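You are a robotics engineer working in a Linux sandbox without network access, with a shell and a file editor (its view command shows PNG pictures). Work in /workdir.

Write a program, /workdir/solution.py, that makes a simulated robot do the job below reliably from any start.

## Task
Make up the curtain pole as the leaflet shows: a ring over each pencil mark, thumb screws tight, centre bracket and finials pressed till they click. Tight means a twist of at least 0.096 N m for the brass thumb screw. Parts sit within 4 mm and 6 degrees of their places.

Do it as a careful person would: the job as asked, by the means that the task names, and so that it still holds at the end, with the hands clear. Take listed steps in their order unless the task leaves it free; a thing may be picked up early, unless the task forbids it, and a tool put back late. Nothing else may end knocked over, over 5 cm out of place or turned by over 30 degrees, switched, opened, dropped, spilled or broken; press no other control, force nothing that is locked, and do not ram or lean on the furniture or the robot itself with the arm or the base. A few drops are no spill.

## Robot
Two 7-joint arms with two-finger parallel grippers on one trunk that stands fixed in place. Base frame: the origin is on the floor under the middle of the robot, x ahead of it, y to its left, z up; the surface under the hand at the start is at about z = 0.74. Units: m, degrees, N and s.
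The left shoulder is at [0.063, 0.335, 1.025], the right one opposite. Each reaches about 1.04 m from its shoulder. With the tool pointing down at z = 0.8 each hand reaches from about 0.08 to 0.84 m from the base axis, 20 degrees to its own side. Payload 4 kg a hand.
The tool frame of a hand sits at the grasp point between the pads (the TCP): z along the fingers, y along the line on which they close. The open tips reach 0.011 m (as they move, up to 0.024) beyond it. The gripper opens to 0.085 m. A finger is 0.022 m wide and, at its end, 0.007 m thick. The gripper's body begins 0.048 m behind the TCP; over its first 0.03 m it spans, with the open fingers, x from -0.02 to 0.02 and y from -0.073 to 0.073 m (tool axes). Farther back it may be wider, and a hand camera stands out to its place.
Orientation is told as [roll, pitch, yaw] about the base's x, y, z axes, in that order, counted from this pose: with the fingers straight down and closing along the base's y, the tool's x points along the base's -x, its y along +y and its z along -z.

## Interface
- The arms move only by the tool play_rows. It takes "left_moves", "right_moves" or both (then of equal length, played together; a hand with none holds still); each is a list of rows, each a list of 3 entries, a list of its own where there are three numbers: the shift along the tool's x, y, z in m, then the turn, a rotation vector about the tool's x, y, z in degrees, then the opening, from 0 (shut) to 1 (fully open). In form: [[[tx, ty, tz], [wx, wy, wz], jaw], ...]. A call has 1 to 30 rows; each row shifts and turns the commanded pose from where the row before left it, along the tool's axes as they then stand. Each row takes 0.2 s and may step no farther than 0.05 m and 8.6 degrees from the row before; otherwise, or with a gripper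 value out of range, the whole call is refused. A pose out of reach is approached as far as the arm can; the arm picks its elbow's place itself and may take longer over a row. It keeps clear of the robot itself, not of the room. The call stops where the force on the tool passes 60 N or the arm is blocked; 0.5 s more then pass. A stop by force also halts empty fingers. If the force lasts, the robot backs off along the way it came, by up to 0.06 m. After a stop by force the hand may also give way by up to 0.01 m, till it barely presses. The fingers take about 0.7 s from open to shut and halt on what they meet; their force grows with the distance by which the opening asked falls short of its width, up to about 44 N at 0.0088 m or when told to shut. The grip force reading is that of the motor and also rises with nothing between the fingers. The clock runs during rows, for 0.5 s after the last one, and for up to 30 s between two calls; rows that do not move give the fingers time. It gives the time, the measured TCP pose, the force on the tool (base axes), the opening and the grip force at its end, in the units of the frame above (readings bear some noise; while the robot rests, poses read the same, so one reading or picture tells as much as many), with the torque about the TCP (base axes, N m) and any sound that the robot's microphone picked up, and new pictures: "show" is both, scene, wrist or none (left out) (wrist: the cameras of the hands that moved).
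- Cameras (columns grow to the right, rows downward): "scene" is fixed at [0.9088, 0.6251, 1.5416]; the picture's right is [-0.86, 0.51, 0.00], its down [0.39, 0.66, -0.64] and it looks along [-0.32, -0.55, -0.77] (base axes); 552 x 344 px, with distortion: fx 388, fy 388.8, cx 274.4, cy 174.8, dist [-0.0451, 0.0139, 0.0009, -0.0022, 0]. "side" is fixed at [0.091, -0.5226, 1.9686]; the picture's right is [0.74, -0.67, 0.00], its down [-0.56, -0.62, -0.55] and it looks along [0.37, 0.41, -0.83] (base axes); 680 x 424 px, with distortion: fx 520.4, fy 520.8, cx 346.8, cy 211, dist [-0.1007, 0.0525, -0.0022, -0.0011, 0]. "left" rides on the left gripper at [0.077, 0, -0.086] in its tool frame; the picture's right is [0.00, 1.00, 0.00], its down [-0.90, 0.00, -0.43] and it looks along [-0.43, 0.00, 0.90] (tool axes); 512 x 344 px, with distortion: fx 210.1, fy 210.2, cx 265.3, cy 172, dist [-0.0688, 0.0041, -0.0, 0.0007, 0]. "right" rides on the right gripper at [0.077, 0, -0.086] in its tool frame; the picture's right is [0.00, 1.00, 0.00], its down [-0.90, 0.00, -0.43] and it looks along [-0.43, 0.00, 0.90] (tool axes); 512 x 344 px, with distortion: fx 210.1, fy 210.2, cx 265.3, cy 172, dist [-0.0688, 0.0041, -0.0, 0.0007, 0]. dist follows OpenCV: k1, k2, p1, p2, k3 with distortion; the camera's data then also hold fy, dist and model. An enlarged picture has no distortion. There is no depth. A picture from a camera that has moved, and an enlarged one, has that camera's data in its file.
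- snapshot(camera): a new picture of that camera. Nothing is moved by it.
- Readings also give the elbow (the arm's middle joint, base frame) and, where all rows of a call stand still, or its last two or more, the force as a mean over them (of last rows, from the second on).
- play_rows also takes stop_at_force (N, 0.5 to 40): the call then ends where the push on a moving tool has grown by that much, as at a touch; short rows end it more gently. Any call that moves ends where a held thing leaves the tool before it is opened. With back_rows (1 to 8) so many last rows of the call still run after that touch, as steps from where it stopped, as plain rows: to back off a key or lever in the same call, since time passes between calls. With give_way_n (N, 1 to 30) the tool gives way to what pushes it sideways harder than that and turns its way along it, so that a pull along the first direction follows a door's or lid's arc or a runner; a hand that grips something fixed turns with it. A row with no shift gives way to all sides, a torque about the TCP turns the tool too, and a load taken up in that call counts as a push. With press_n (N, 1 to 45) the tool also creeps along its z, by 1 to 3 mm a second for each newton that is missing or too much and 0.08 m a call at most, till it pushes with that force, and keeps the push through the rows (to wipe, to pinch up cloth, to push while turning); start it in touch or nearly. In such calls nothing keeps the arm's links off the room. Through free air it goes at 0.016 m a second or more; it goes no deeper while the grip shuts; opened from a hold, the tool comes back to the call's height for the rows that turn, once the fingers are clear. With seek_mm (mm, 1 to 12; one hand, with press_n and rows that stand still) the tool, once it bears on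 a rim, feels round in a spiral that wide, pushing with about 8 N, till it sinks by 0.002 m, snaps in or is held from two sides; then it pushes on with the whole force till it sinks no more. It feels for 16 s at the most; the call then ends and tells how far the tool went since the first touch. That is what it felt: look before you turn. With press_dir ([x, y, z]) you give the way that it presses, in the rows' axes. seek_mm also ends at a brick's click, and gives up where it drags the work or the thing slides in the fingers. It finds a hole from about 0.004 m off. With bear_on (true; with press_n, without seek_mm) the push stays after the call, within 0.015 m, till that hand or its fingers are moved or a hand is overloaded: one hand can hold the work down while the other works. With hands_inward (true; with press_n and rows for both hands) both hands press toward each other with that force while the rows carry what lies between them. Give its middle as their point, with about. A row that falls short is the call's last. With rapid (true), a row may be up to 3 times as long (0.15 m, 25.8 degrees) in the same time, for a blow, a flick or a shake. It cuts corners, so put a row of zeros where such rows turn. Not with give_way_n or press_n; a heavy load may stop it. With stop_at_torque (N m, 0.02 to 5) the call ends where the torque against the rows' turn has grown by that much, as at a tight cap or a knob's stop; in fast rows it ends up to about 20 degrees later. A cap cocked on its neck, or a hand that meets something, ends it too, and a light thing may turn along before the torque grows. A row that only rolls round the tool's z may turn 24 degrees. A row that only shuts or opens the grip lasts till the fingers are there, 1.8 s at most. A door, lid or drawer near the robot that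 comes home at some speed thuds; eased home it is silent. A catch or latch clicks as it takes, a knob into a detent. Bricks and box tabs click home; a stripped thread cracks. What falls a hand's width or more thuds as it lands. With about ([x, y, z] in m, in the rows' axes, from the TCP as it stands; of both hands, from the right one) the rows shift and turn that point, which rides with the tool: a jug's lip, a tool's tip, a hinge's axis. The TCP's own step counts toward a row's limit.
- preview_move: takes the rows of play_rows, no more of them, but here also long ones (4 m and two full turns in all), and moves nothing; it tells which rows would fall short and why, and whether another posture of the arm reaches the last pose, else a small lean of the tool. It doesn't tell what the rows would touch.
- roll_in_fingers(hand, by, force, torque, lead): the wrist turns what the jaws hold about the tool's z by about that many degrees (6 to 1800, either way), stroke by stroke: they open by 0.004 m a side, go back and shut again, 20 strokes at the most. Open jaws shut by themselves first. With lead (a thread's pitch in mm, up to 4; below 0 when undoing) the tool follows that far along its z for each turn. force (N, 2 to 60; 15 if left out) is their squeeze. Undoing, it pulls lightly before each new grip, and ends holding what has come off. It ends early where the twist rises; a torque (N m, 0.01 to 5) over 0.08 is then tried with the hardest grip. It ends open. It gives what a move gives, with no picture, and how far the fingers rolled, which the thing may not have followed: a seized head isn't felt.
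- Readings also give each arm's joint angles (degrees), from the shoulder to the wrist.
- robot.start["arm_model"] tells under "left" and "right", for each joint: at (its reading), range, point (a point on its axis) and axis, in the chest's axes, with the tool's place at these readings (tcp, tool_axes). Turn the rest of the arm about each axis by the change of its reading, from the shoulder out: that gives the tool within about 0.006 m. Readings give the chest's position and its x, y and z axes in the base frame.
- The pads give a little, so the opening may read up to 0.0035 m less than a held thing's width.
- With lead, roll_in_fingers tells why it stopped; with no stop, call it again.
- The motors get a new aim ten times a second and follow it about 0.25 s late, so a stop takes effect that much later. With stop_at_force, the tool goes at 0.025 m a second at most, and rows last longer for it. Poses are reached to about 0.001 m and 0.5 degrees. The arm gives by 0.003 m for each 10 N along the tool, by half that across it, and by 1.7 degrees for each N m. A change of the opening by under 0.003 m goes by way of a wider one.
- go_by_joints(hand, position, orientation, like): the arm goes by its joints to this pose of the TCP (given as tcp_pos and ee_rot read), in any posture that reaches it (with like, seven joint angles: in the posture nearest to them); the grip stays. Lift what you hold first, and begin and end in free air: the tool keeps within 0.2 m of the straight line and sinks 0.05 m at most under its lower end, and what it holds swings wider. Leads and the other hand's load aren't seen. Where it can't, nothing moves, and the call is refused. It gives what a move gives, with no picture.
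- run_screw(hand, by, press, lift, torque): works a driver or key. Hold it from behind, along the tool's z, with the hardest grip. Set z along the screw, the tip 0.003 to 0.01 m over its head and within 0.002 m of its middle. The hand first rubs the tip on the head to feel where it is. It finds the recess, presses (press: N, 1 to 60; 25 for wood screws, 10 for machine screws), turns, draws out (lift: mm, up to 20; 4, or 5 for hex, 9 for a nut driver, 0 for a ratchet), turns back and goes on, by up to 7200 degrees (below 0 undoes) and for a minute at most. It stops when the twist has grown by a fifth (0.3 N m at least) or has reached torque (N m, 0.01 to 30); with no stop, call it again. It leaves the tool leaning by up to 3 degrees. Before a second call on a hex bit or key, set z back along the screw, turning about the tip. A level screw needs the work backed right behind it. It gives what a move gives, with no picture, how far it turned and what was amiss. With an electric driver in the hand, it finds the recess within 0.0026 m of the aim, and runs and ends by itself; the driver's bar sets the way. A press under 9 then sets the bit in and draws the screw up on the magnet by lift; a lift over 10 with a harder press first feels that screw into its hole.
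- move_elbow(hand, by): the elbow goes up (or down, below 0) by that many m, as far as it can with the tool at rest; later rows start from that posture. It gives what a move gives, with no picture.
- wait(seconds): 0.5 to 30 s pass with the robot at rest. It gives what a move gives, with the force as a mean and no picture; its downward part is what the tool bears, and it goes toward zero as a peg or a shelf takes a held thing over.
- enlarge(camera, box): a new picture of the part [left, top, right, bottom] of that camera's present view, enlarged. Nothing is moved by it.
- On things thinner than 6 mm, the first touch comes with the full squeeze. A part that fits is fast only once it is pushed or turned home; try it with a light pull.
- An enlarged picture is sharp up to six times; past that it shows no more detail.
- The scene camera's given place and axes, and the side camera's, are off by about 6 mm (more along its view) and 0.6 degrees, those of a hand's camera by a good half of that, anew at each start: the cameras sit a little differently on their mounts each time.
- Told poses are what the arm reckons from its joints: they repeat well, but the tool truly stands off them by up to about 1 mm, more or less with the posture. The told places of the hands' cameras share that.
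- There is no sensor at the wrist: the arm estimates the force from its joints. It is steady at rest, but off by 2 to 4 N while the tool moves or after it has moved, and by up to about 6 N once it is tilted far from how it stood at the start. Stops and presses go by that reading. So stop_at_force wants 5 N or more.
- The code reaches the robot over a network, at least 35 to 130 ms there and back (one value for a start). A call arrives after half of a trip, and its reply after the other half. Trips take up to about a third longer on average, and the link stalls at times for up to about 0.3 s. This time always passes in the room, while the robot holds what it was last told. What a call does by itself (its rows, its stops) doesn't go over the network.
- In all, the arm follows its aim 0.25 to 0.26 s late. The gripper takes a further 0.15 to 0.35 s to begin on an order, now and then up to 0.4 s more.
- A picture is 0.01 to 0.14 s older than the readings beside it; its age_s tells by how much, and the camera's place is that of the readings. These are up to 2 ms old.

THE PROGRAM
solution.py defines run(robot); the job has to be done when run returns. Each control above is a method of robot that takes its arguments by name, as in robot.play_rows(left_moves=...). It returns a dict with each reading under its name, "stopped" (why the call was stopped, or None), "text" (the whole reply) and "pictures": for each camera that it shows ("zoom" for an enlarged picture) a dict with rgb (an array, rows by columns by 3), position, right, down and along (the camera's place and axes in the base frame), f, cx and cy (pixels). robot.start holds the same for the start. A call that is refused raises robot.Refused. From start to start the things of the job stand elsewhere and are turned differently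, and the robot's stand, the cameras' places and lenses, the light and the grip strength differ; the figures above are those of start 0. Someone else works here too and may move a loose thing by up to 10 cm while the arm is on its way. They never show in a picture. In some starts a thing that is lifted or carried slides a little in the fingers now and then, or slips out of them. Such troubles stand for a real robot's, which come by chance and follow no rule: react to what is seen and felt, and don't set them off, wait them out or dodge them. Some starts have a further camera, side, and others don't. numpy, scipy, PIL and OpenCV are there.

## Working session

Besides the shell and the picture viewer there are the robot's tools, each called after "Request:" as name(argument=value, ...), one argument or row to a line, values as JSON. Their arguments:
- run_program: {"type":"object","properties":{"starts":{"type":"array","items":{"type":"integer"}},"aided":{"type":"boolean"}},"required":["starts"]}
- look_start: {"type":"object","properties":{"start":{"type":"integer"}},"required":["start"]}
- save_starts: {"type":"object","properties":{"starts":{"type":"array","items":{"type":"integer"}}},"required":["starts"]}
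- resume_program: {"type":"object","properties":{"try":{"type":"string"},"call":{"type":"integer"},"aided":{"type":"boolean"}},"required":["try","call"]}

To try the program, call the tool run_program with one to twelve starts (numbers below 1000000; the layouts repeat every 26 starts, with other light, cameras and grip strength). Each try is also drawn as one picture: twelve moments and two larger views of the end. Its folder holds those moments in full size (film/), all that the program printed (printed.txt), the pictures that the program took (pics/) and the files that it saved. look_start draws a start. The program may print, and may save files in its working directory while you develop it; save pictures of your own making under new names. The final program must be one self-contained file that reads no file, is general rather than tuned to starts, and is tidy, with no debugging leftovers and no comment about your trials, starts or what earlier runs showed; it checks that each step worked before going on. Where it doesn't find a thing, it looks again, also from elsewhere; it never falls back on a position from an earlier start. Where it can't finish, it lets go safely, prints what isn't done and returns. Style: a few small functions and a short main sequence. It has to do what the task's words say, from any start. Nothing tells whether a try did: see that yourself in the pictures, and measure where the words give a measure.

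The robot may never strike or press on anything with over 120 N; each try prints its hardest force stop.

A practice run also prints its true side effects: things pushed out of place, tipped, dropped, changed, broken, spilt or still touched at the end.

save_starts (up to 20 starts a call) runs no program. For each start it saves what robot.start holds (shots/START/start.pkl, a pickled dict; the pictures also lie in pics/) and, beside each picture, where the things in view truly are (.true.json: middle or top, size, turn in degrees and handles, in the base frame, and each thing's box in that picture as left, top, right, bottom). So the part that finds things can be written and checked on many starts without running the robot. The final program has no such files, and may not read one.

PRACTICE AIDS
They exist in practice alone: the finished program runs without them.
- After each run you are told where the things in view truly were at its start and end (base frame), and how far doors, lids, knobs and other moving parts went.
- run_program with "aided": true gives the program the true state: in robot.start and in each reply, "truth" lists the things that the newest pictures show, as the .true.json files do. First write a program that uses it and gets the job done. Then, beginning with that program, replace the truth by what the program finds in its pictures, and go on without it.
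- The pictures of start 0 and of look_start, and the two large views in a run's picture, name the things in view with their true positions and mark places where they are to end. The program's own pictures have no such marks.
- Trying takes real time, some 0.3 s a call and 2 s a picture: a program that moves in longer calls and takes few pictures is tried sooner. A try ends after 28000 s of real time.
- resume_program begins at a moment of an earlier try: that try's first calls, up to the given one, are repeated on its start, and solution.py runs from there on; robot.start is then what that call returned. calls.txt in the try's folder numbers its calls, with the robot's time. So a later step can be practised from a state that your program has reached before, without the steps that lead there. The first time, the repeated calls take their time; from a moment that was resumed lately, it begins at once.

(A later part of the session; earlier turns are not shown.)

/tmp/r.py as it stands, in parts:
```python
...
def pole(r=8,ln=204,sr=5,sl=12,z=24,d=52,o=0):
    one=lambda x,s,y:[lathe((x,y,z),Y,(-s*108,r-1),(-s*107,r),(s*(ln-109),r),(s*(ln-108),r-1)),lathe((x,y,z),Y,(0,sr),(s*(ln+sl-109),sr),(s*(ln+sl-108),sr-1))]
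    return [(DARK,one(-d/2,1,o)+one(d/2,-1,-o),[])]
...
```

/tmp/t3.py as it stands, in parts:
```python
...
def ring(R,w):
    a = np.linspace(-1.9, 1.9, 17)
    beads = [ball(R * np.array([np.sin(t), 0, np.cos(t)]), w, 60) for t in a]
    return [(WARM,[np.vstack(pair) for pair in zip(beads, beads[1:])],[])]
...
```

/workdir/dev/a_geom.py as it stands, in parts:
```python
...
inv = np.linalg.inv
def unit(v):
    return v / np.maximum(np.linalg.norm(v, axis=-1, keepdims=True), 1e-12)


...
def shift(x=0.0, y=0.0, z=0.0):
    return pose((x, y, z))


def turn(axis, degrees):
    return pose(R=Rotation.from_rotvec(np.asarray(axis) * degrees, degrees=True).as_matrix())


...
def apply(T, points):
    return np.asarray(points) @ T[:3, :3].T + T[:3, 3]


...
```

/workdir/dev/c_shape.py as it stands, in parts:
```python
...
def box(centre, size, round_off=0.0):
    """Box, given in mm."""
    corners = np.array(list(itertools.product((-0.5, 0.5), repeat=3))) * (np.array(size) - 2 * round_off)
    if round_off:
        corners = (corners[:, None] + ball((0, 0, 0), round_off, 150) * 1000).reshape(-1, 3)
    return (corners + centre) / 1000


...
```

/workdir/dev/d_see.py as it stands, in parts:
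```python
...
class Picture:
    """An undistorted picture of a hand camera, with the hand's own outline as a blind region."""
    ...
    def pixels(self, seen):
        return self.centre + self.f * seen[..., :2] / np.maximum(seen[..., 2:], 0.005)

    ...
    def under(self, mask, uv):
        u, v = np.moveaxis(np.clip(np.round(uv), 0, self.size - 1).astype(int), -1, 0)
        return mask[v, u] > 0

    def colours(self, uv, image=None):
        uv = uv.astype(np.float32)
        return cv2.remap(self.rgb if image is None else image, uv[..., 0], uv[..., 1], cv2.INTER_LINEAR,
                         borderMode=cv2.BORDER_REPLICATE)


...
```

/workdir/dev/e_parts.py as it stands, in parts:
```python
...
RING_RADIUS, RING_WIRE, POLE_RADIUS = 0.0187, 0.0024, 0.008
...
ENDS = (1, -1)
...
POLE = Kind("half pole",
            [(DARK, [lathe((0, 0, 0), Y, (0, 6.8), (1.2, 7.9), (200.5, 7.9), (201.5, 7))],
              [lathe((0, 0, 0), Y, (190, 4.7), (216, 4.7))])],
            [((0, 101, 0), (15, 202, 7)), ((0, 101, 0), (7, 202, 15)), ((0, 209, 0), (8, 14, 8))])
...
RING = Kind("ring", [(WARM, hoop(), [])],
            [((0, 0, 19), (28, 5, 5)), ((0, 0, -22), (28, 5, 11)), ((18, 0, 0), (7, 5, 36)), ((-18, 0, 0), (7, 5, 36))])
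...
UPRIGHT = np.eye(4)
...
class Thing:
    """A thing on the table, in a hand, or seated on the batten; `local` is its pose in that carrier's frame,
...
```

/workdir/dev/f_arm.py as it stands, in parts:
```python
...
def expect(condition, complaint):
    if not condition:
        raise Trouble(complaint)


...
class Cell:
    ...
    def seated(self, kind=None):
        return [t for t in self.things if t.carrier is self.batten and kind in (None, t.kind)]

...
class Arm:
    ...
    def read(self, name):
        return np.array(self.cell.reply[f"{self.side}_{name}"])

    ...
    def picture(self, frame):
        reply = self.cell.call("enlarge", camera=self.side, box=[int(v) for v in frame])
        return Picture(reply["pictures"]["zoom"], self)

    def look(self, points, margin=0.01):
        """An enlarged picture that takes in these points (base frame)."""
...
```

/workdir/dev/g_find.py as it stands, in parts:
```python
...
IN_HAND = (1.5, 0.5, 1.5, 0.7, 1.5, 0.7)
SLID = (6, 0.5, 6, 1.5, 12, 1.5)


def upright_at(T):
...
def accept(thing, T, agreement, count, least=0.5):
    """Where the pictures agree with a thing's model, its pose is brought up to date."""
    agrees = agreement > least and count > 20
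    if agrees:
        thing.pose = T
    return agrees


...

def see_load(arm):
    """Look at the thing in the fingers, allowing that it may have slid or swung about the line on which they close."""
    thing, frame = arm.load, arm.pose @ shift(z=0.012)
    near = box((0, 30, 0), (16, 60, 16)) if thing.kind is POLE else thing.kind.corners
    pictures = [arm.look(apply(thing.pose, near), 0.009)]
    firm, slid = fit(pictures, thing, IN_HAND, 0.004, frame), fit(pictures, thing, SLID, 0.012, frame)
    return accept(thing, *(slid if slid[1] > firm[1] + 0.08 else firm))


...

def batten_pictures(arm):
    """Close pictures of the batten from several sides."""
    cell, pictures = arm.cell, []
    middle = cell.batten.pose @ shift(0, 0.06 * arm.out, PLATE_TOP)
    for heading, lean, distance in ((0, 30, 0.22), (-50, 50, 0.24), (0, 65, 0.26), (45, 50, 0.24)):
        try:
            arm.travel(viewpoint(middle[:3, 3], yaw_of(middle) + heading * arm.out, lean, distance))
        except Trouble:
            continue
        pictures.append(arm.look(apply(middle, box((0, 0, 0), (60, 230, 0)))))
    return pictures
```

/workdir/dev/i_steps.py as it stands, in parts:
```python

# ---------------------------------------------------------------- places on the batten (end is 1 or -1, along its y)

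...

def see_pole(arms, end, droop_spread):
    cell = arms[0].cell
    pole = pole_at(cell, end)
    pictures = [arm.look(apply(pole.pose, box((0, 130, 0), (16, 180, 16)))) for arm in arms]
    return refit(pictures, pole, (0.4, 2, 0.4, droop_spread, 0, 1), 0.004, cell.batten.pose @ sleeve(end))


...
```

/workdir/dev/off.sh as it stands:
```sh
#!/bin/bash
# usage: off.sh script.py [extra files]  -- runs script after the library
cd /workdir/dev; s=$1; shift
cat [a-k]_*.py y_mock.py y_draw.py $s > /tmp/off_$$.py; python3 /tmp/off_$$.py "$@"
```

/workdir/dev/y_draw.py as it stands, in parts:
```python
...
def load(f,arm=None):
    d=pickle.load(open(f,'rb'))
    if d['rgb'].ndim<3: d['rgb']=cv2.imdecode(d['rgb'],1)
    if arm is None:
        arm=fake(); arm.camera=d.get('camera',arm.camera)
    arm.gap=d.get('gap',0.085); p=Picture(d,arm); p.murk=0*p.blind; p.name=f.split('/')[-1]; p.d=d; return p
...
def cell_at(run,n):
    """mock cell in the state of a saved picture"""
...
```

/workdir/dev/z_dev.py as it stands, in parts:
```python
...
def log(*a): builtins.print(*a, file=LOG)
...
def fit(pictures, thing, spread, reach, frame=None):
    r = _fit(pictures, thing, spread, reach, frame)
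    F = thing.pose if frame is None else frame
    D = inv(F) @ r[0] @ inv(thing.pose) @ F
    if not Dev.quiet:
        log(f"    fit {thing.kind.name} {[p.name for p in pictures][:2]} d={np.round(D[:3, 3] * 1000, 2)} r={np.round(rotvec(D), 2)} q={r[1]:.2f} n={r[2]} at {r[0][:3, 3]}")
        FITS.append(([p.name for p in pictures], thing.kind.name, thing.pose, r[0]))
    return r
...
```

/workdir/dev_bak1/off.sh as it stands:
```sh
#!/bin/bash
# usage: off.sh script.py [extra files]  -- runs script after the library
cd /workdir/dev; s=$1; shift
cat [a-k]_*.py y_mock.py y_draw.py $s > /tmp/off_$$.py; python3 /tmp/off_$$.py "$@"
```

View /workdir/pics/m2.png

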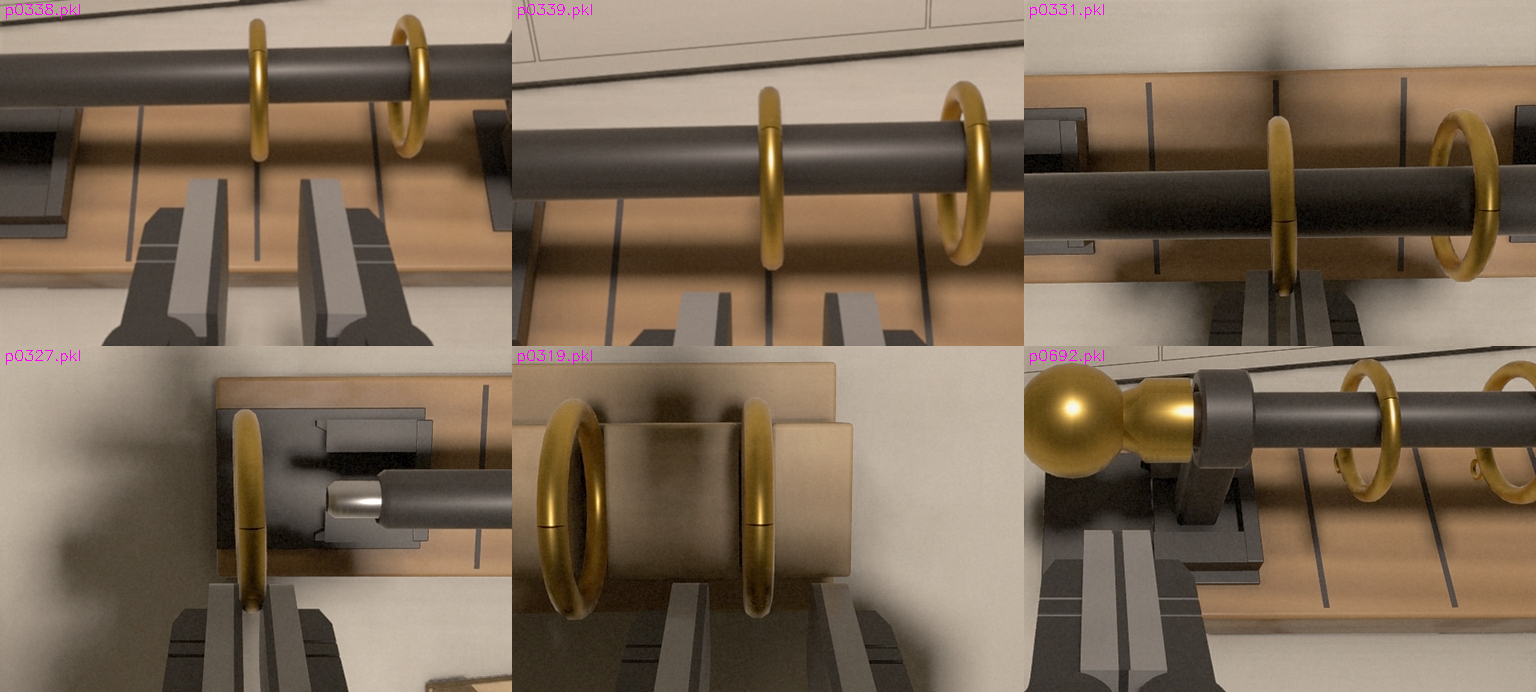

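```bash
cd /workdir/dev; for r in 029_start138 031_start168; do grep -B9 -A2 "^TROUBLE.*left the tool" ../runs/$r/log.txt | cut -c1-260 | grep -v "^STATE\|ALLTRUE"; grep -A3 "^TROUBLE.*left the tool" ../runs/$r/log.txt | grep ALLTRUE | sed 's/), (/\n/g' | grep "screw\|bracket\|batten"; done
```

```text
  #383 612.0 pl r1  [0.6001 -0.4162 0.8259] [-0.2 -35.0 90.0] F [2.36 0.01 1.74]  g 0.0343 0.0   
  #384 613.3 pl r4  [0.6004 -0.3755 0.7679] [-0.1 -35.0 90.5] F [1.5 -0.2 1.0]  g 0.0343 0.1   
    fit thumb screw ['p0385'] d=[0.37 0.72 0.05] r=[ 0.    0.   -0.72] q=0.95 n=162 at [ 0.6006 -0.3482  0.75  ]
  #386 614.2 pl r1  [0.6003 -0.376 0.7682] [-0.2 -35.0 90.0] F [1.7 -0.5 0.4]  g 0.0343 0.0   
  #387 615.4 pl r1  [0.6003 -0.376 0.7682] [-0.2 -35.0 90.0] F [1.84 -0.16 0.38]  g 0.0196 28.5   
    fit thumb screw ['p0388'] d=[ 0.17 -0.7   0.01] r=[ 0.   -0.    0.66] q=0.98 n=91 at [ 0.6007 -0.3489  0.75  ]
  #389 616.8 pl r4  [0.5998 -0.3765 0.8279] [-0.1 -34.9 90.0] F [2.3 -0.9 -0.5]  g 0.0196 28.8   
  #390 618.4 go r0  [0.5799 -0.3769 0.9904] [-0.2 -34.7 89.9] F [1.9 0.1 -0.6]  g 0.0 17.3 [-30, 40, -13, 70, -24, 84, -65]  {'heard': 'thud'}
  #391 619.3 go r0  [0.58 -0.3767 0.9902] [-0.3 -34.8 89.9] F [2.7 0.5 -0.1]  g 0.0 21.3 [-30, 40, -13, 70, -25, 84, -65] stopped (right hand): the held thing left the tool; the commanded pose is now the measured one {'stopped (right hand)': 'the held thing le
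TROUBLE right thumb screw stopped (right hand): the held thing left the tool; the commanded pose is now the measured one ['fit_screw:1642', 'start_screw:1552', 'fetch:1375', 'carry:1324', 'travel:773', '<genexpr>:773']
  #392 620.4 pl r1  [0.58 -0.3767 0.9902] [-0.2 -34.8 89.9] F [2.52 0.52 0.05]  g 0.01 0.1   
  #517 824.3 pl r1  [0.6397 -0.3992 0.8] [0.0 70.2 -90.2] F [0.02 -0.6 0.91]  g 0.0495 0.0   
    fit end bracket ['p0518'] d=[-0.04  1.66  0.07] r=[-0.    0.    0.03] q=0.96 n=159 at [ 0.64   -0.3183  0.7401]
  #519 825.5 pl r1  [0.6397 -0.3992 0.8] [0.0 70.2 -90.2] F [0.15 -1.14 0.93]  g 0.0275 0.0   
  #520 826.9 pl r4  [0.64 -0.3318 0.7759] [0.0 70.3 -90.1] F [-0.2 -1.2 1.0]  g 0.0275 0.0   
    fit end bracket ['p0521'] d=[ 0.02 -0.53  0.08] r=[-0.    0.   -0.22] q=0.88 n=130 at [ 0.64   -0.3189  0.7402]
  #522 828.3 pl r1  [0.6401 -0.3322 0.7761] [0.0 70.2 -90.1] F [0.39 -0.72 0.78]  g 0.0141 30.1   
    fit end bracket ['p0523'] d=[0.13 0.02 0.03] r=[-0.   -0.   -0.03] q=0.84 n=81 at [ 0.6401 -0.3189  0.7402]
  #524 829.8 pl r4  [0.6403 -0.3319 0.8372] [0.3 70.6 -90.0] F [1.1 -1.5 3.7]  g 0.0143 2.6   
  #525 830.9 go r0  [0.6414 -0.334 0.8592] [1.0 70.2 -89.3] F [0.0 -1.0 1.8]  g 0.0 24.4 [-42, 79, -43, 54, -22, 84, 118] stopped (right hand): the held thing left the tool; the commanded pose is now the measured one {'stopped (right hand)': 'the held thing le
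TROUBLE right end bracket stopped (right hand): the held thing left the tool; the commanded pose is now the measured one ['fit_end_bracket:1854', 'fetch:1425', 'carry:1361', 'travel:788', '<genexpr>:788']
ALLTRUE [('batten', [0.793, -0.141, 0.758], 103.0, 0
'bracket', [0.748, 0.049, 0.803], -77.0, 0
'bracket', [0.64, -0.318, 0.779], 7.0, 0
'bracket', [0.793, -0.141, 0.805], 103.0, 0
'screw', [0.788, -0.121, 0.855], 34.0, 0
'screw', [0.797, -0.16, 0.855], 126.0, 0
```

```bash
cd /workdir/dev; cat > y_seam.txt <<'EOF'
import re
def seam_angle(picture, ring):
    a = np.radians(np.arange(-30, 30.1, 0.5))
    out = np.c_[np.sin(a), 0 * a, np.cos(a)]
    eye = apply(inv(picture.view @ ring.pose), (0, 0, 0))
    side = unit(out * (out @ eye - RING_RADIUS)[:, None] + Y * eye[1])
    across = np.cross(side, np.cross(Y, out))
    skin = np.stack([RING_RADIUS * out + RING_WIRE * unit(side + k * across) for k in (-0.5, -0.25, 0, 0.25, 0.5)])
    uv = picture.pixels(apply(picture.view @ ring.pose, skin))
    level = np.log(picture.colours(uv)[..., :2].sum(2) + 10)
    dip = np.median((ndimage.grey_closing(level, (1, 9)) - level) * ~picture.under(picture.blind, uv), axis=0)
    return np.degrees(a[dip.argmax()]), dip.max(), np.sort(dip[np.abs(a-a[dip.argmax()])>0.07])[-1]
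for run in sys.argv[1:]:
    fits=pickle.load(open(f'/workdir/runs/{run}/fits.pkl','rb')); L=open(f'/workdir/runs/{run}/log.txt').read().split('\n')
    for i,l in enumerate(L):
        if 'PLACE ring' in l:
            n=int(re.findall(r'p0(\d+)',L[i-1])[0]); c,a,p=cell_at(run,n); p=Picture(p.d,a)
            T=[T for ps,k,T0,T in fits if ps==[f'p{n:04d}']][0]; y=apply(inv(c.batten.pose),T[:3,3])[1]*1000
            m=re.findall(r"'n ring', \[([-\d.]+), ([-\d.]+), ([-\d.]+)\], ([-\d.]+), (\d+)",L[i+1]); t=min(m,key=lambda q:abs(float(q[1])-y)) if m else None
            # the pictures taken with the ring in hand
            hand=[(int(ps[0][1:]),T) for ps,k,T0,T in fits if k=='ring' and n-16<int(ps[0][1:])<n-5 and len(ps)==1]
            hn,hT=hand[-2]; c2,a2,p2=cell_at(run,hn); p2=Picture(p2.d,a2)
            print(run,n,round(y),'seam %.1f dip %.2f next %.2f'%seam_angle(p,Thing(RING,T)),'true',t and (t[0],t[4]),'| in hand %.1f dip %.2f next %.2f'%seam_angle(p2,Thing(RING,hT)))
EOF
./off.sh y_seam.txt 031_start157 031_start160 031_start167 031_start168
```

```text
031_start157 311 64 seam -1.5 dip 0.30 next 0.10 true ('0.1', '2') | in hand 0.0 dip 0.50 next 0.06
031_start157 339 108 seam 0.5 dip 0.27 next 0.12 true ('-0.1', '0') | in hand 0.5 dip 1.00 next 0.06
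031_start157 365 151 seam -3.5 dip 0.49 next 0.08 true ('0.7', '6') | in hand 1.5 dip 0.87 next 0.07
031_start157 392 -64 seam 9.5 dip 0.26 next 0.12 true ('-2.1', '10') | in hand 0.0 dip 0.70 next 0.06
031_start157 422 -108 seam 14.5 dip 0.22 next 0.10 true ('-2.9', '15') | in hand 0.0 dip 0.60 next 0.07
031_start157 452 -152 seam 8.0 dip 0.25 next 0.07 true ('-2.7', '15') | in hand 0.5 dip 0.69 next 0.04
031_start160 306 64 seam -3.0 dip 0.25 next 0.12 true ('3.2', '9') | in hand 0.5 dip 0.66 next 0.10
031_start160 331 109 seam 1.5 dip 0.30 next 0.07 true ('4.8', '10') | in hand 1.0 dip 0.58 next 0.13
031_start160 357 151 seam -4.0 dip 0.40 next 0.07 true ('5.3', '15') | in hand -0.5 dip 0.69 next 0.12
031_start160 385 -64 seam 8.5 dip 0.39 next 0.13 true ('-2.2', '8') | in hand 0.0 dip 1.15 next 0.04
031_start160 415 -108 seam 8.0 dip 0.37 next 0.14 true ('-2.8', '8') | in hand 0.0 dip 0.76 next 0.10
031_start160 443 -152 seam -4.0 dip 0.59 next 0.08 true ('-0.3', '5') | in hand 0.0 dip 0.82 next 0.08
031_start167 312 66 seam 5.0 dip 0.25 next 0.12 true ('-1.3', '4') | in hand -30.0 dip 0.07 next 0.02
031_start167 335 110 seam 4.5 dip 0.22 next 0.13 true ('-1.5', '4') | in hand -30.0 dip 0.06 next 0.03
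031_start167 360 154 seam -10.5 dip 0.24 next 0.11 true None | in hand 2.0 dip 0.27 next 0.01
031_start167 379 152 seam -14.5 dip 0.25 next 0.13 true ('0.6', '15') | in hand -14.5 dip 0.44 next 0.06
031_start167 408 -64 seam 9.0 dip 0.37 next 0.11 true ('-2.6', '9') | in hand 2.0 dip 0.52 next 0.09
031_start167 437 -108 seam 0.0 dip 0.48 next 0.09 true ('-1.1', '1') | in hand 0.5 dip 0.66 next 0.11
031_start167 466 -152 seam -4.5 dip 0.36 next 0.10 true ('0.1', '5') | in hand -1.0 dip 0.56 next 0.05
031_start168 310 64 seam 7.0 dip 0.61 next 0.09 true ('-1.6', '7') | in hand 1.0 dip 0.98 next 0.16
031_start168 336 108 seam 0.5 dip 0.24 next 0.13 true ('-0.7', '0') | in hand 1.0 dip 0.97 next 0.16
031_start168 361 151 seam 6.5 dip 0.31 next 0.13 true ('-3.0', '7') | in hand 0.5 dip 1.16 next 0.10
031_start168 390 -64 seam 0.0 dip 0.53 next 0.08 true ('0.7', '1') | in hand 0.0 dip 1.35 next 0.10
031_start168 418 -108 seam -4.5 dip 0.65 next 0.08 true ('1.7', '6') | in hand -0.5 dip 0.90 next 0.09
031_start168 445 -152 seam -2.0 dip 0.71 next 0.09 true ('3.0', '8') | in hand 0.0 dip 0.92 next 0.10
```

```bash
cd /workdir/dev; cp -r ../dev ../dev_bak2; python3 - <<'EOF'
import re
def sub(f,old,new,count=1):
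    s=open(f).read(); assert s.count(old)>=1,(f,old); assert count!=1 or s.count(old)==1,(f,old,s.count(old)); open(f,'w').write(s.replace(old,new))
def between(f,a,b,new):
    s=open(f).read(); i=s.index(a); j=s.index(b,i) if b else len(s); open(f,'w').write(s[:i]+new+s[j:])

# ---- finding
sub('g_find.py','''SLID = (6, 0.5, 6, 1.5, 12, 1.5)
''','''SLID = (6, 0.5, 6, 1.5, 12, 1.5)
NEARBY = [shift(x=0.005 * e) for e in ENDS] + [shift(y=0.008 * k * e) for k in (1, 2, 3) for e in ENDS]
''')
between('g_find.py','def see_load(arm):','def batten_pictures','''def see_seam(picture, ring):
    """Turn a ring's model about its axis by the dark seam that crosses its wire at the top, opposite the eyelet."""
    a = np.radians(np.arange(-35, 35.1, 0.5))
    out = np.c_[np.sin(a), 0 * a, np.cos(a)]
    eye = apply(inv(picture.view @ ring.pose), (0, 0, 0))
    side = unit(out * (out @ eye - RING_RADIUS)[:, None] + Y * eye[1])
    across = np.cross(side, np.cross(Y, out))
    skin = np.stack([RING_RADIUS * out + RING_WIRE * unit(side + k * across) for k in np.linspace(-0.5, 0.5, 5)])
    uv = picture.pixels(apply(picture.view @ ring.pose, skin))
    level = np.log(picture.colours(uv)[..., :2].sum(2) + 10)
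    dip = np.median((ndimage.grey_closing(level, (1, 9)) - level) * ~picture.under(picture.blind, uv), axis=0)
    log('    seam', np.degrees(a[dip.argmax()]), round(float(dip.max()), 2))
    if dip.max() > 0.18:
        ring.pose = ring.pose @ turn(Y, np.degrees(a[dip.argmax()]))


def see_load(arm):
    """Look at the thing in the fingers, allowing that it may have slid or swung about the line on which they close."""
    thing, frame = arm.load, arm.pose @ shift(z=0.012)
    near = box((0, 30, 0), (16, 60, 16)) if thing.kind is POLE else thing.kind.corners
    picture = arm.look(apply(thing.pose, near), 0.009)
    firm, slid = fit([picture], thing, IN_HAND, 0.004, frame), fit([picture], thing, SLID, 0.012, frame)
    seen = accept(thing, *(slid if slid[1] > firm[1] + 0.08 else firm))
    if seen and thing.kind is RING:
        see_seam(picture, thing)
    return seen


def fits_from(pictures, thing, spread, frame, offsets):
    """Fits that begin at the believed pose and at these offsets from it (in the frame); the best comes first."""
    believed, fits = thing.pose, []
    for offset in [UPRIGHT] + offsets:
        if not fits or fits[0][1] < 0.96:
            thing.pose = frame @ offset @ inv(frame) @ believed
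            fits.append(fit(pictures, thing, spread, 0.004, frame @ offset))
    thing.pose = believed
    return sorted(fits, key=lambda f: -f[1] * min(f[2] / (0.7 * fits[0][2] + 1), 1) - 0.04 * (f is fits[0]))


def check_batten(arm, y):
    """Look at the batten around this place along it. Its long edges agree anywhere, so the best fit must stand out."""
    batten = arm.cell.batten
    picture = arm.look(apply(batten.pose, box((0, 1000 * np.clip(y, -0.17, 0.17), 22), (75, 160, 0))), 0.007)
    fits = fits_from([picture], batten, (3, 3, 0.3, 0.03, 0.03, 0.6), batten.pose @ shift(y=y), NEARBY)
    least = np.clip(fits[len(fits) // 2][1] + 0.2, 0.45, 0.7)
    expect(accept(batten, *fits[0], least), "the batten is not where it was")


''')

# ---- steps
between('i_steps.py','def see_pole(','# ----------------------------------------------------------------','''def lay_pole(pole, local):
    """Bring a seated pole's pose up to date, with those of the rings that hang on it."""
    pole.local = local
    for ring in pole.carrier.cell.seated(RING):
        pass


''')
EOF
grep -n "see_batten\|fit_along\|reach=0.007" *.py y_*.txt | grep -v "^m_[0-9]"
```

```text
i_steps.py:133:    part.missing = not accept(part, *fit_along(picture, part, spread, 0.004, part.pose @ middle))
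i_steps.py:154:        check_batten(arm, home[1, 3], reach=0.007)
i_steps.py:392:        check_batten(arm, 0.17 * end, reach=0.007)
y_seq.txt:7:def see_batten(*a,**k): return True
```

```bash
cd /workdir/dev; ls -la; wc -l [a-k]_*.py z_dev.py m_full.py; cat a_geom.py b_kin.py c_shape.py
```

```text
total 268
drwxr-xr-x  2 agent agent  4096 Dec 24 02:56 .
drwxr-xr-x 10 agent agent  4096 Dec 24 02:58 ..
-rw-r--r--  1 agent agent  1937 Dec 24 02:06 a_geom.py
-rw-r--r--  1 agent agent  3099 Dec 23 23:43 b_kin.py
-rwxr-xr-x  1 agent agent   434 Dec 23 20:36 build.sh
-rw-r--r--  1 agent agent  3651 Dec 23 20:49 c_shape.py
-rw-r--r--  1 agent agent   600 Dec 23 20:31 cal_009_start0.pkl
-rw-r--r--  1 agent agent   600 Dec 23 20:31 cal_009_start21.pkl
-rw-r--r--  1 agent agent  9732 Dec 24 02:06 d_see.py
-rw-r--r--  1 agent agent  6949 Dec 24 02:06 e_parts.py
-rw-r--r--  1 agent agent 14933 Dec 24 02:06 f_arm.py
-rw-r--r--  1 agent agent  4146 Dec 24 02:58 g_find.py
-rw-r--r--  1 agent agent 11011 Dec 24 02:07 g_survey.py
-rw-r--r--  1 agent agent 12726 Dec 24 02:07 h_hold.py
-rw-r--r--  1 agent agent 19367 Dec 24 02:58 i_steps.py
-rw-r--r--  1 agent agent   794 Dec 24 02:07 k_main.py
-rw-r--r--  1 agent agent  1499 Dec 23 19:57 lib0.py
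-rw-r--r--  1 agent agent  1006 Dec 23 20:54 m_1.py
-rw-r--r--  1 agent agent  1447 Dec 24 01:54 m_10.py
-rw-r--r--  1 agent agent  1407 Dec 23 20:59 m_2.py
-rw-r--r--  1 agent agent  1714 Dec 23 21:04 m_3.py
-rw-r--r--  1 agent agent   303 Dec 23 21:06 m_3a.py
-rw-r--r--  1 agent agent  1111 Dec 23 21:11 m_4.py
-rw-r--r--  1 agent agent  1183 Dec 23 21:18 m_5.py
-rw-r--r--  1 agent agent  1692 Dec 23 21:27 m_6.py
-rw-r--r--  1 agent agent  2174 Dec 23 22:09 m_7.py
-rw-r--r--  1 agent agent   785 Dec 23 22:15 m_8.py
-rw-r--r--  1 agent agent   423 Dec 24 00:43 m_9.py
-rw-r--r--  1 agent agent  1949 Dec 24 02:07 m_full.py
-rw-r--r--  1 agent agent  1957 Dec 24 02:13 m_quick.py
-rw-r--r--  1 agent agent   533 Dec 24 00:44 m_survey.py
-rw-r--r--  1 agent agent  1028 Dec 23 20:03 mont.py
-rwxr-xr-x  1 agent agent   199 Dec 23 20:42 off.sh
-rwxr-xr-x  1 agent agent   299 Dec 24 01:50 sec.sh
-rw-r--r--  1 agent agent   385 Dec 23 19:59 truth.py
-rw-r--r--  1 agent agent   705 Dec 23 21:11 v.py
-rw-r--r--  1 agent agent  2837 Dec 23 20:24 x_util.py
-rw-r--r--  1 agent agent   525 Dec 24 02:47 y_all.txt
-rw-r--r--  1 agent agent  1182 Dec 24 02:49 y_bench.txt
-rw-r--r--  1 agent agent  2268 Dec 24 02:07 y_draw.py
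-rw-r--r--  1 agent agent  1081 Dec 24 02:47 y_match.txt
-rw-r--r--  1 agent agent  3368 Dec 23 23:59 y_mock.py
-rw-r--r--  1 agent agent  1387 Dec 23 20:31 y_off.py
-rw-r--r--  1 agent agent   136 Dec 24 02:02 y_plain.txt
-rw-r--r--  1 agent agent  1753 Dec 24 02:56 y_seam.txt
-rw-r--r--  1 agent agent  2348 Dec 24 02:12 y_seq.txt
-rw-r--r--  1 agent agent  2313 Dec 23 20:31 y_shape.py
-rw-r--r--  1 agent agent  1327 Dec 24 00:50 y_survey.txt
-rw-r--r--  1 agent agent  8522 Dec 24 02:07 z_dev.py
   79 a_geom.py
   64 b_kin.py
   74 c_shape.py
  199 d_see.py
  138 e_parts.py
  327 f_arm.py
   89 g_find.py
  202 g_survey.py
  292 h_hold.py
  436 i_steps.py
   18 k_main.py
  113 z_dev.py
   36 m_full.py
 2067 total
import collections
import contextlib
import copy
import functools
import itertools

import cv2
import numpy as np
from scipy import ndimage
from scipy.spatial import ConvexHull
from scipy.spatial.distance import cdist
from scipy.spatial.transform import Rotation

# ---------------------------------------------------------------- poses (4 x 4 matrices, metres and degrees)

X, Y, Z = np.eye(3)
TOOL_DOWN = np.diag([-1.0, 1.0, -1.0])
inv = np.linalg.inv


def unit(v):
    return v / np.maximum(np.linalg.norm(v, axis=-1, keepdims=True), 1e-12)


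def pose(p=(0, 0, 0), R=np.eye(3)):
    T = np.eye(4)
    T[:3, :3], T[:3, 3] = R, p
    return T


def shift(x=0.0, y=0.0, z=0.0):
    return pose((x, y, z))


def turn(axis, degrees):
    return pose(R=Rotation.from_rotvec(np.asarray(axis) * degrees, degrees=True).as_matrix())


def twist(v):
    """Pose from a shift (m) and a rotation vector (rad)."""
    return pose(v[:3], Rotation.from_rotvec(v[3:]).as_matrix())


def apply(T, points):
    return np.asarray(points) @ T[:3, :3].T + T[:3, 3]


def standing(x, y, z, yaw=0.0):
    return shift(x, y, z) @ turn(Z, yaw)


def yaw_of(T):
    return np.degrees(np.arctan2(T[1, 0], T[0, 0]))


def rotvec(R):
    return Rotation.from_matrix(R[:3, :3]).as_rotvec(degrees=True)


def apart(A, B):
    """Distance and angle between two poses."""
    return np.linalg.norm(A[:3, 3] - B[:3, 3]), np.linalg.norm(rotvec(inv(A) @ B))


def angle(u, v):
    return np.degrees(np.arccos(np.clip(unit(u) @ unit(v), -1, 1)))


def between(A, B, s):
    """The pose a share s of the straight way from A to B."""
    R = A[:3, :3] @ Rotation.from_rotvec(s * rotvec(inv(A) @ B), degrees=True).as_matrix()
    return pose(A[:3, 3] + s * (B[:3, 3] - A[:3, 3]), R)


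def leaning(heading, lean):
    """Tool orientation: camera uppermost, fingers leaning from straight down toward a heading."""
    return turn(Z, heading) @ turn(Y, -lean) @ turn(X, 180)


# ---------------------------------------------------------------- arm kinematics

UPPER_ARM, FOREARM, WRIST_TO_TCP = 0.4207, 0.3143, 0.3095
JOINT_LOW = np.array([-175, -126, -175, 2, -175, -117, -175.0])
JOINT_HIGH = np.array([175, 126, 175, 145, 175, 117, 175.0])
JOINT_SIGNS = {"left": np.array([-1, 1, 1, 1, 1, 1, 1]), "right": np.array([1, 1, -1, 1, -1, 1, -1])}
SHOULDERS = {"left": np.array([0.06, 0.33, 1.025]), "right": np.array([0.06, -0.33, 1.025])}
OUTWARD = {"left": 1, "right": -1}
SWIVELS = np.arange(-40.0, 81.0, 10.0)


def _spin(axis, a):
    R = np.zeros(a.shape + (3, 3))
    i, j = (axis + 1) % 3, (axis + 2) % 3
    R[..., axis, axis] = 1
    R[..., i, i] = R[..., j, j] = np.cos(a)
    R[..., j, i], R[..., i, j] = np.sin(a), -np.sin(a)
    return R


def forward(side, joints):
    """Elbows, wrists and tool poses for an array of joint angles."""
    a = np.radians(joints) * JOINT_SIGNS[side]
    R = _spin(2, a[..., 0]) @ _spin(1, a[..., 1])
    elbow = SHOULDERS[side] + UPPER_ARM * R[..., 2]
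    R = R @ _spin(2, a[..., 2]) @ _spin(1, a[..., 3])
    wrist = elbow + FOREARM * R[..., 2]
    R = R @ _spin(2, a[..., 4]) @ _spin(1, a[..., 5]) @ _spin(2, a[..., 6] + np.pi)
    T = np.zeros(R.shape[:-2] + (4, 4))
    T[..., :3, :3], T[..., :3, 3], T[..., 3, 3] = R, wrist + WRIST_TO_TCP * R[..., 2], 1
    return elbow, wrist, T


def postures(side, T):
    """Joint angles that reach T, for each swivel of the elbow and either bend of the wrist, and their strain."""
    wrist = T[:3, 3] - WRIST_TO_TCP * T[:3, 2] - SHOULDERS[side]
    d = np.linalg.norm(wrist)
    line = wrist / d
    along = min((UPPER_ARM ** 2 - FOREARM ** 2 + d * d) / (2 * d), UPPER_ARM - 1e-6)
    up = unit(Z - line * line[2])
    out = OUTWARD[side] * np.cross(up, line)
    s = np.radians(SWIVELS)[:, None]
    elbow = along * line + np.sqrt(UPPER_ARM ** 2 - along ** 2) * (np.cos(s) * up + np.sin(s) * out)
    a1, a2 = np.arctan2(elbow[:, 1], elbow[:, 0]), np.arccos(elbow[:, 2] / UPPER_ARM)
    R = _spin(2, a1) @ _spin(1, a2)
    fore = np.einsum("nji,nj->ni", R, unit(wrist - elbow))
    a3, a4 = np.arctan2(fore[:, 1], fore[:, 0]), np.arccos(np.clip(fore[:, 2], -1, 1))
    M = np.swapaxes(R @ _spin(2, a3) @ _spin(1, a4), 1, 2) @ T[:3, :3] @ np.diag([-1.0, -1, 1])
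    a5, a6 = np.arctan2(M[:, 1, 2], M[:, 0, 2]), np.arccos(np.clip(M[:, 2, 2], -1, 1))
    a7 = np.arctan2(M[:, 2, 1], -M[:, 2, 0])
    a = np.vstack([np.c_[a1, a2, a3, a4, a5, a6, a7], np.c_[a1, a2, a3, a4, a5 + np.pi, -a6, a7 + np.pi]])
    joints = (np.degrees(a) * JOINT_SIGNS[side] + 180) % 360 - 180
    margin = np.minimum(joints - JOINT_LOW, JOINT_HIGH - joints)
    strain = (np.clip(1 - margin / [40, 25, 40, 35, 50, 25, 60], 0, None) ** 2).sum(1) * 3
    strain += (np.tile(SWIVELS - 15, 2) / 60) ** 2 + (np.clip(np.abs(joints[:, 2]) - 50, 0, None) / 60) ** 2
    strain += 4 * np.clip(1 - joints[:, 5] / 25, 0, 1.2) ** 2
    strain[(margin < [5, 5, 5, 8, 8, 5, 12]).any(1) | (d > UPPER_ARM + FOREARM - 0.004)] = np.inf
    return joints, strain


def strain_at(side, T):
    return postures(side, T)[1].min()


# ---------------------------------------------------------------- shapes
# A solid is a cloud of points that stands for its convex hull.

def box(centre, size, round_off=0.0):
    """Box, given in mm."""
    corners = np.array(list(itertools.product((-0.5, 0.5), repeat=3))) * (np.array(size) - 2 * round_off)
    if round_off:
        corners = (corners[:, None] + ball((0, 0, 0), round_off, 150) * 1000).reshape(-1, 3)
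    return (corners + centre) / 1000


def ball(centre, radius, count=1500):
    k = np.arange(count) + 0.5
    z, a = 1 - 2 * k / count, k * np.pi * (3 - np.sqrt(5))
    return (np.c_[np.sqrt(1 - z * z) * np.cos(a), np.sqrt(1 - z * z) * np.sin(a), z] * radius + centre) / 1000


def lathe(centre, axis, *profile):
    """Solid of revolution about a coordinate axis, from (place along the axis, radius) pairs in mm."""
    a = np.linspace(0, 2 * np.pi, 64, endpoint=False)[:, None]
    rim = np.cos(a) * np.roll(axis, 1) + np.sin(a) * np.roll(axis, 2)
    return (np.vstack([at * axis + radius * rim for at, radius in profile]) + centre) / 1000


def bar(start, end, radius, width):
    """A flat link of the gripper: round-ended in the y-z plane, of this width along x (metres)."""
    a = np.linspace(0, 2 * np.pi, 8, endpoint=False)
    rim = np.c_[np.cos(a), np.sin(a)] * radius
    flat = np.vstack([start + rim, end + rim])
    return np.vstack([np.c_[np.full(len(flat), x), flat] for x in (-width / 2, width / 2)])


def tip_reach(gap):
    """How far the finger tips reach beyond the TCP at this opening."""
    return np.sqrt(0.0575 ** 2 - (gap / 2 - 0.0055) ** 2) - 0.033


def finger_links(gap):
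    """(start, end, radius, width) of the links of the finger on the +y side."""
    y, tip = gap / 2, tip_reach(gap)
    knuckle = np.array([y + 0.0257, tip - 0.051])
    swing = 0.8 * (1 - gap / 0.085)
    crank = np.array([0.0306 + 0.0317 * np.cos(swing - 0.12), -0.0835 + 0.0317 * np.sin(swing - 0.12)])
    return [(np.array([y + 0.0037, tip - 0.0035]), np.array([y + 0.0037, tip - 0.034]), 0.0037, 0.022),
            (np.array([y + 0.009, tip - 0.013]), np.array([y + 0.009, tip - 0.043]), 0.005, 0.018),
            (np.array([y + 0.008, tip - 0.044]), knuckle, 0.007, 0.028),
            (np.array([y + 0.008, tip - 0.045]), np.array([0.0132, -0.0775]), 0.007, 0.039),
            (knuckle, crank, 0.007, 0.028),
            (crank, np.array([0.0306, -0.0835]), 0.008, 0.028)]


def hand_solids(gap):
    links = [bar(*link) for link in finger_links(gap)]
    pad = box((0, 500 * gap + 3.5, 1000 * tip_reach(gap) - 18.75), (22, 7, 37.5))
    fingers = [pad] + links[1:]
    return fingers + [s * (1, -1, 1) for s in fingers] + [box((0, 0, -100), (62, 80, 72))]


@functools.lru_cache(None)
def hand_balls(gap):
    """The gripper, its camera and the wrist as balls (x, y, z, radius) in the tool frame."""
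    balls = [(x, gap / 2 + 0.0035, tip_reach(gap), 0.0) for x in (-0.011, 0.011)]
    for start, end, radius, width in finger_links(gap):
        along = np.linspace(start, end, int(np.linalg.norm(end - start) / (1.6 * radius)) + 2)
        across = np.linspace(radius - width / 2, width / 2 - radius, max(2, int(width / (1.7 * radius))))
        balls += [(x, y, z, radius) for x in across for y, z in along]
    balls += [(x, -y, z, r) for x, y, z, r in balls]
    balls += [(x, y, -0.082, 0.02) for x in (-0.012, 0.012) for y in (-0.02, 0.02)]
    balls += [(0, 0, z, 0.046) for z in np.arange(-0.115, -0.32, -0.03)]
    balls += [(0.083, y, -0.098, 0.024) for y in (-0.008, 0.008)] + [(0.05, 0, -0.115, 0.02)]
    balls += [(0.056, y, -0.17, 0.026) for y in (-0.025, 0.025)]
    return np.array(balls)
```

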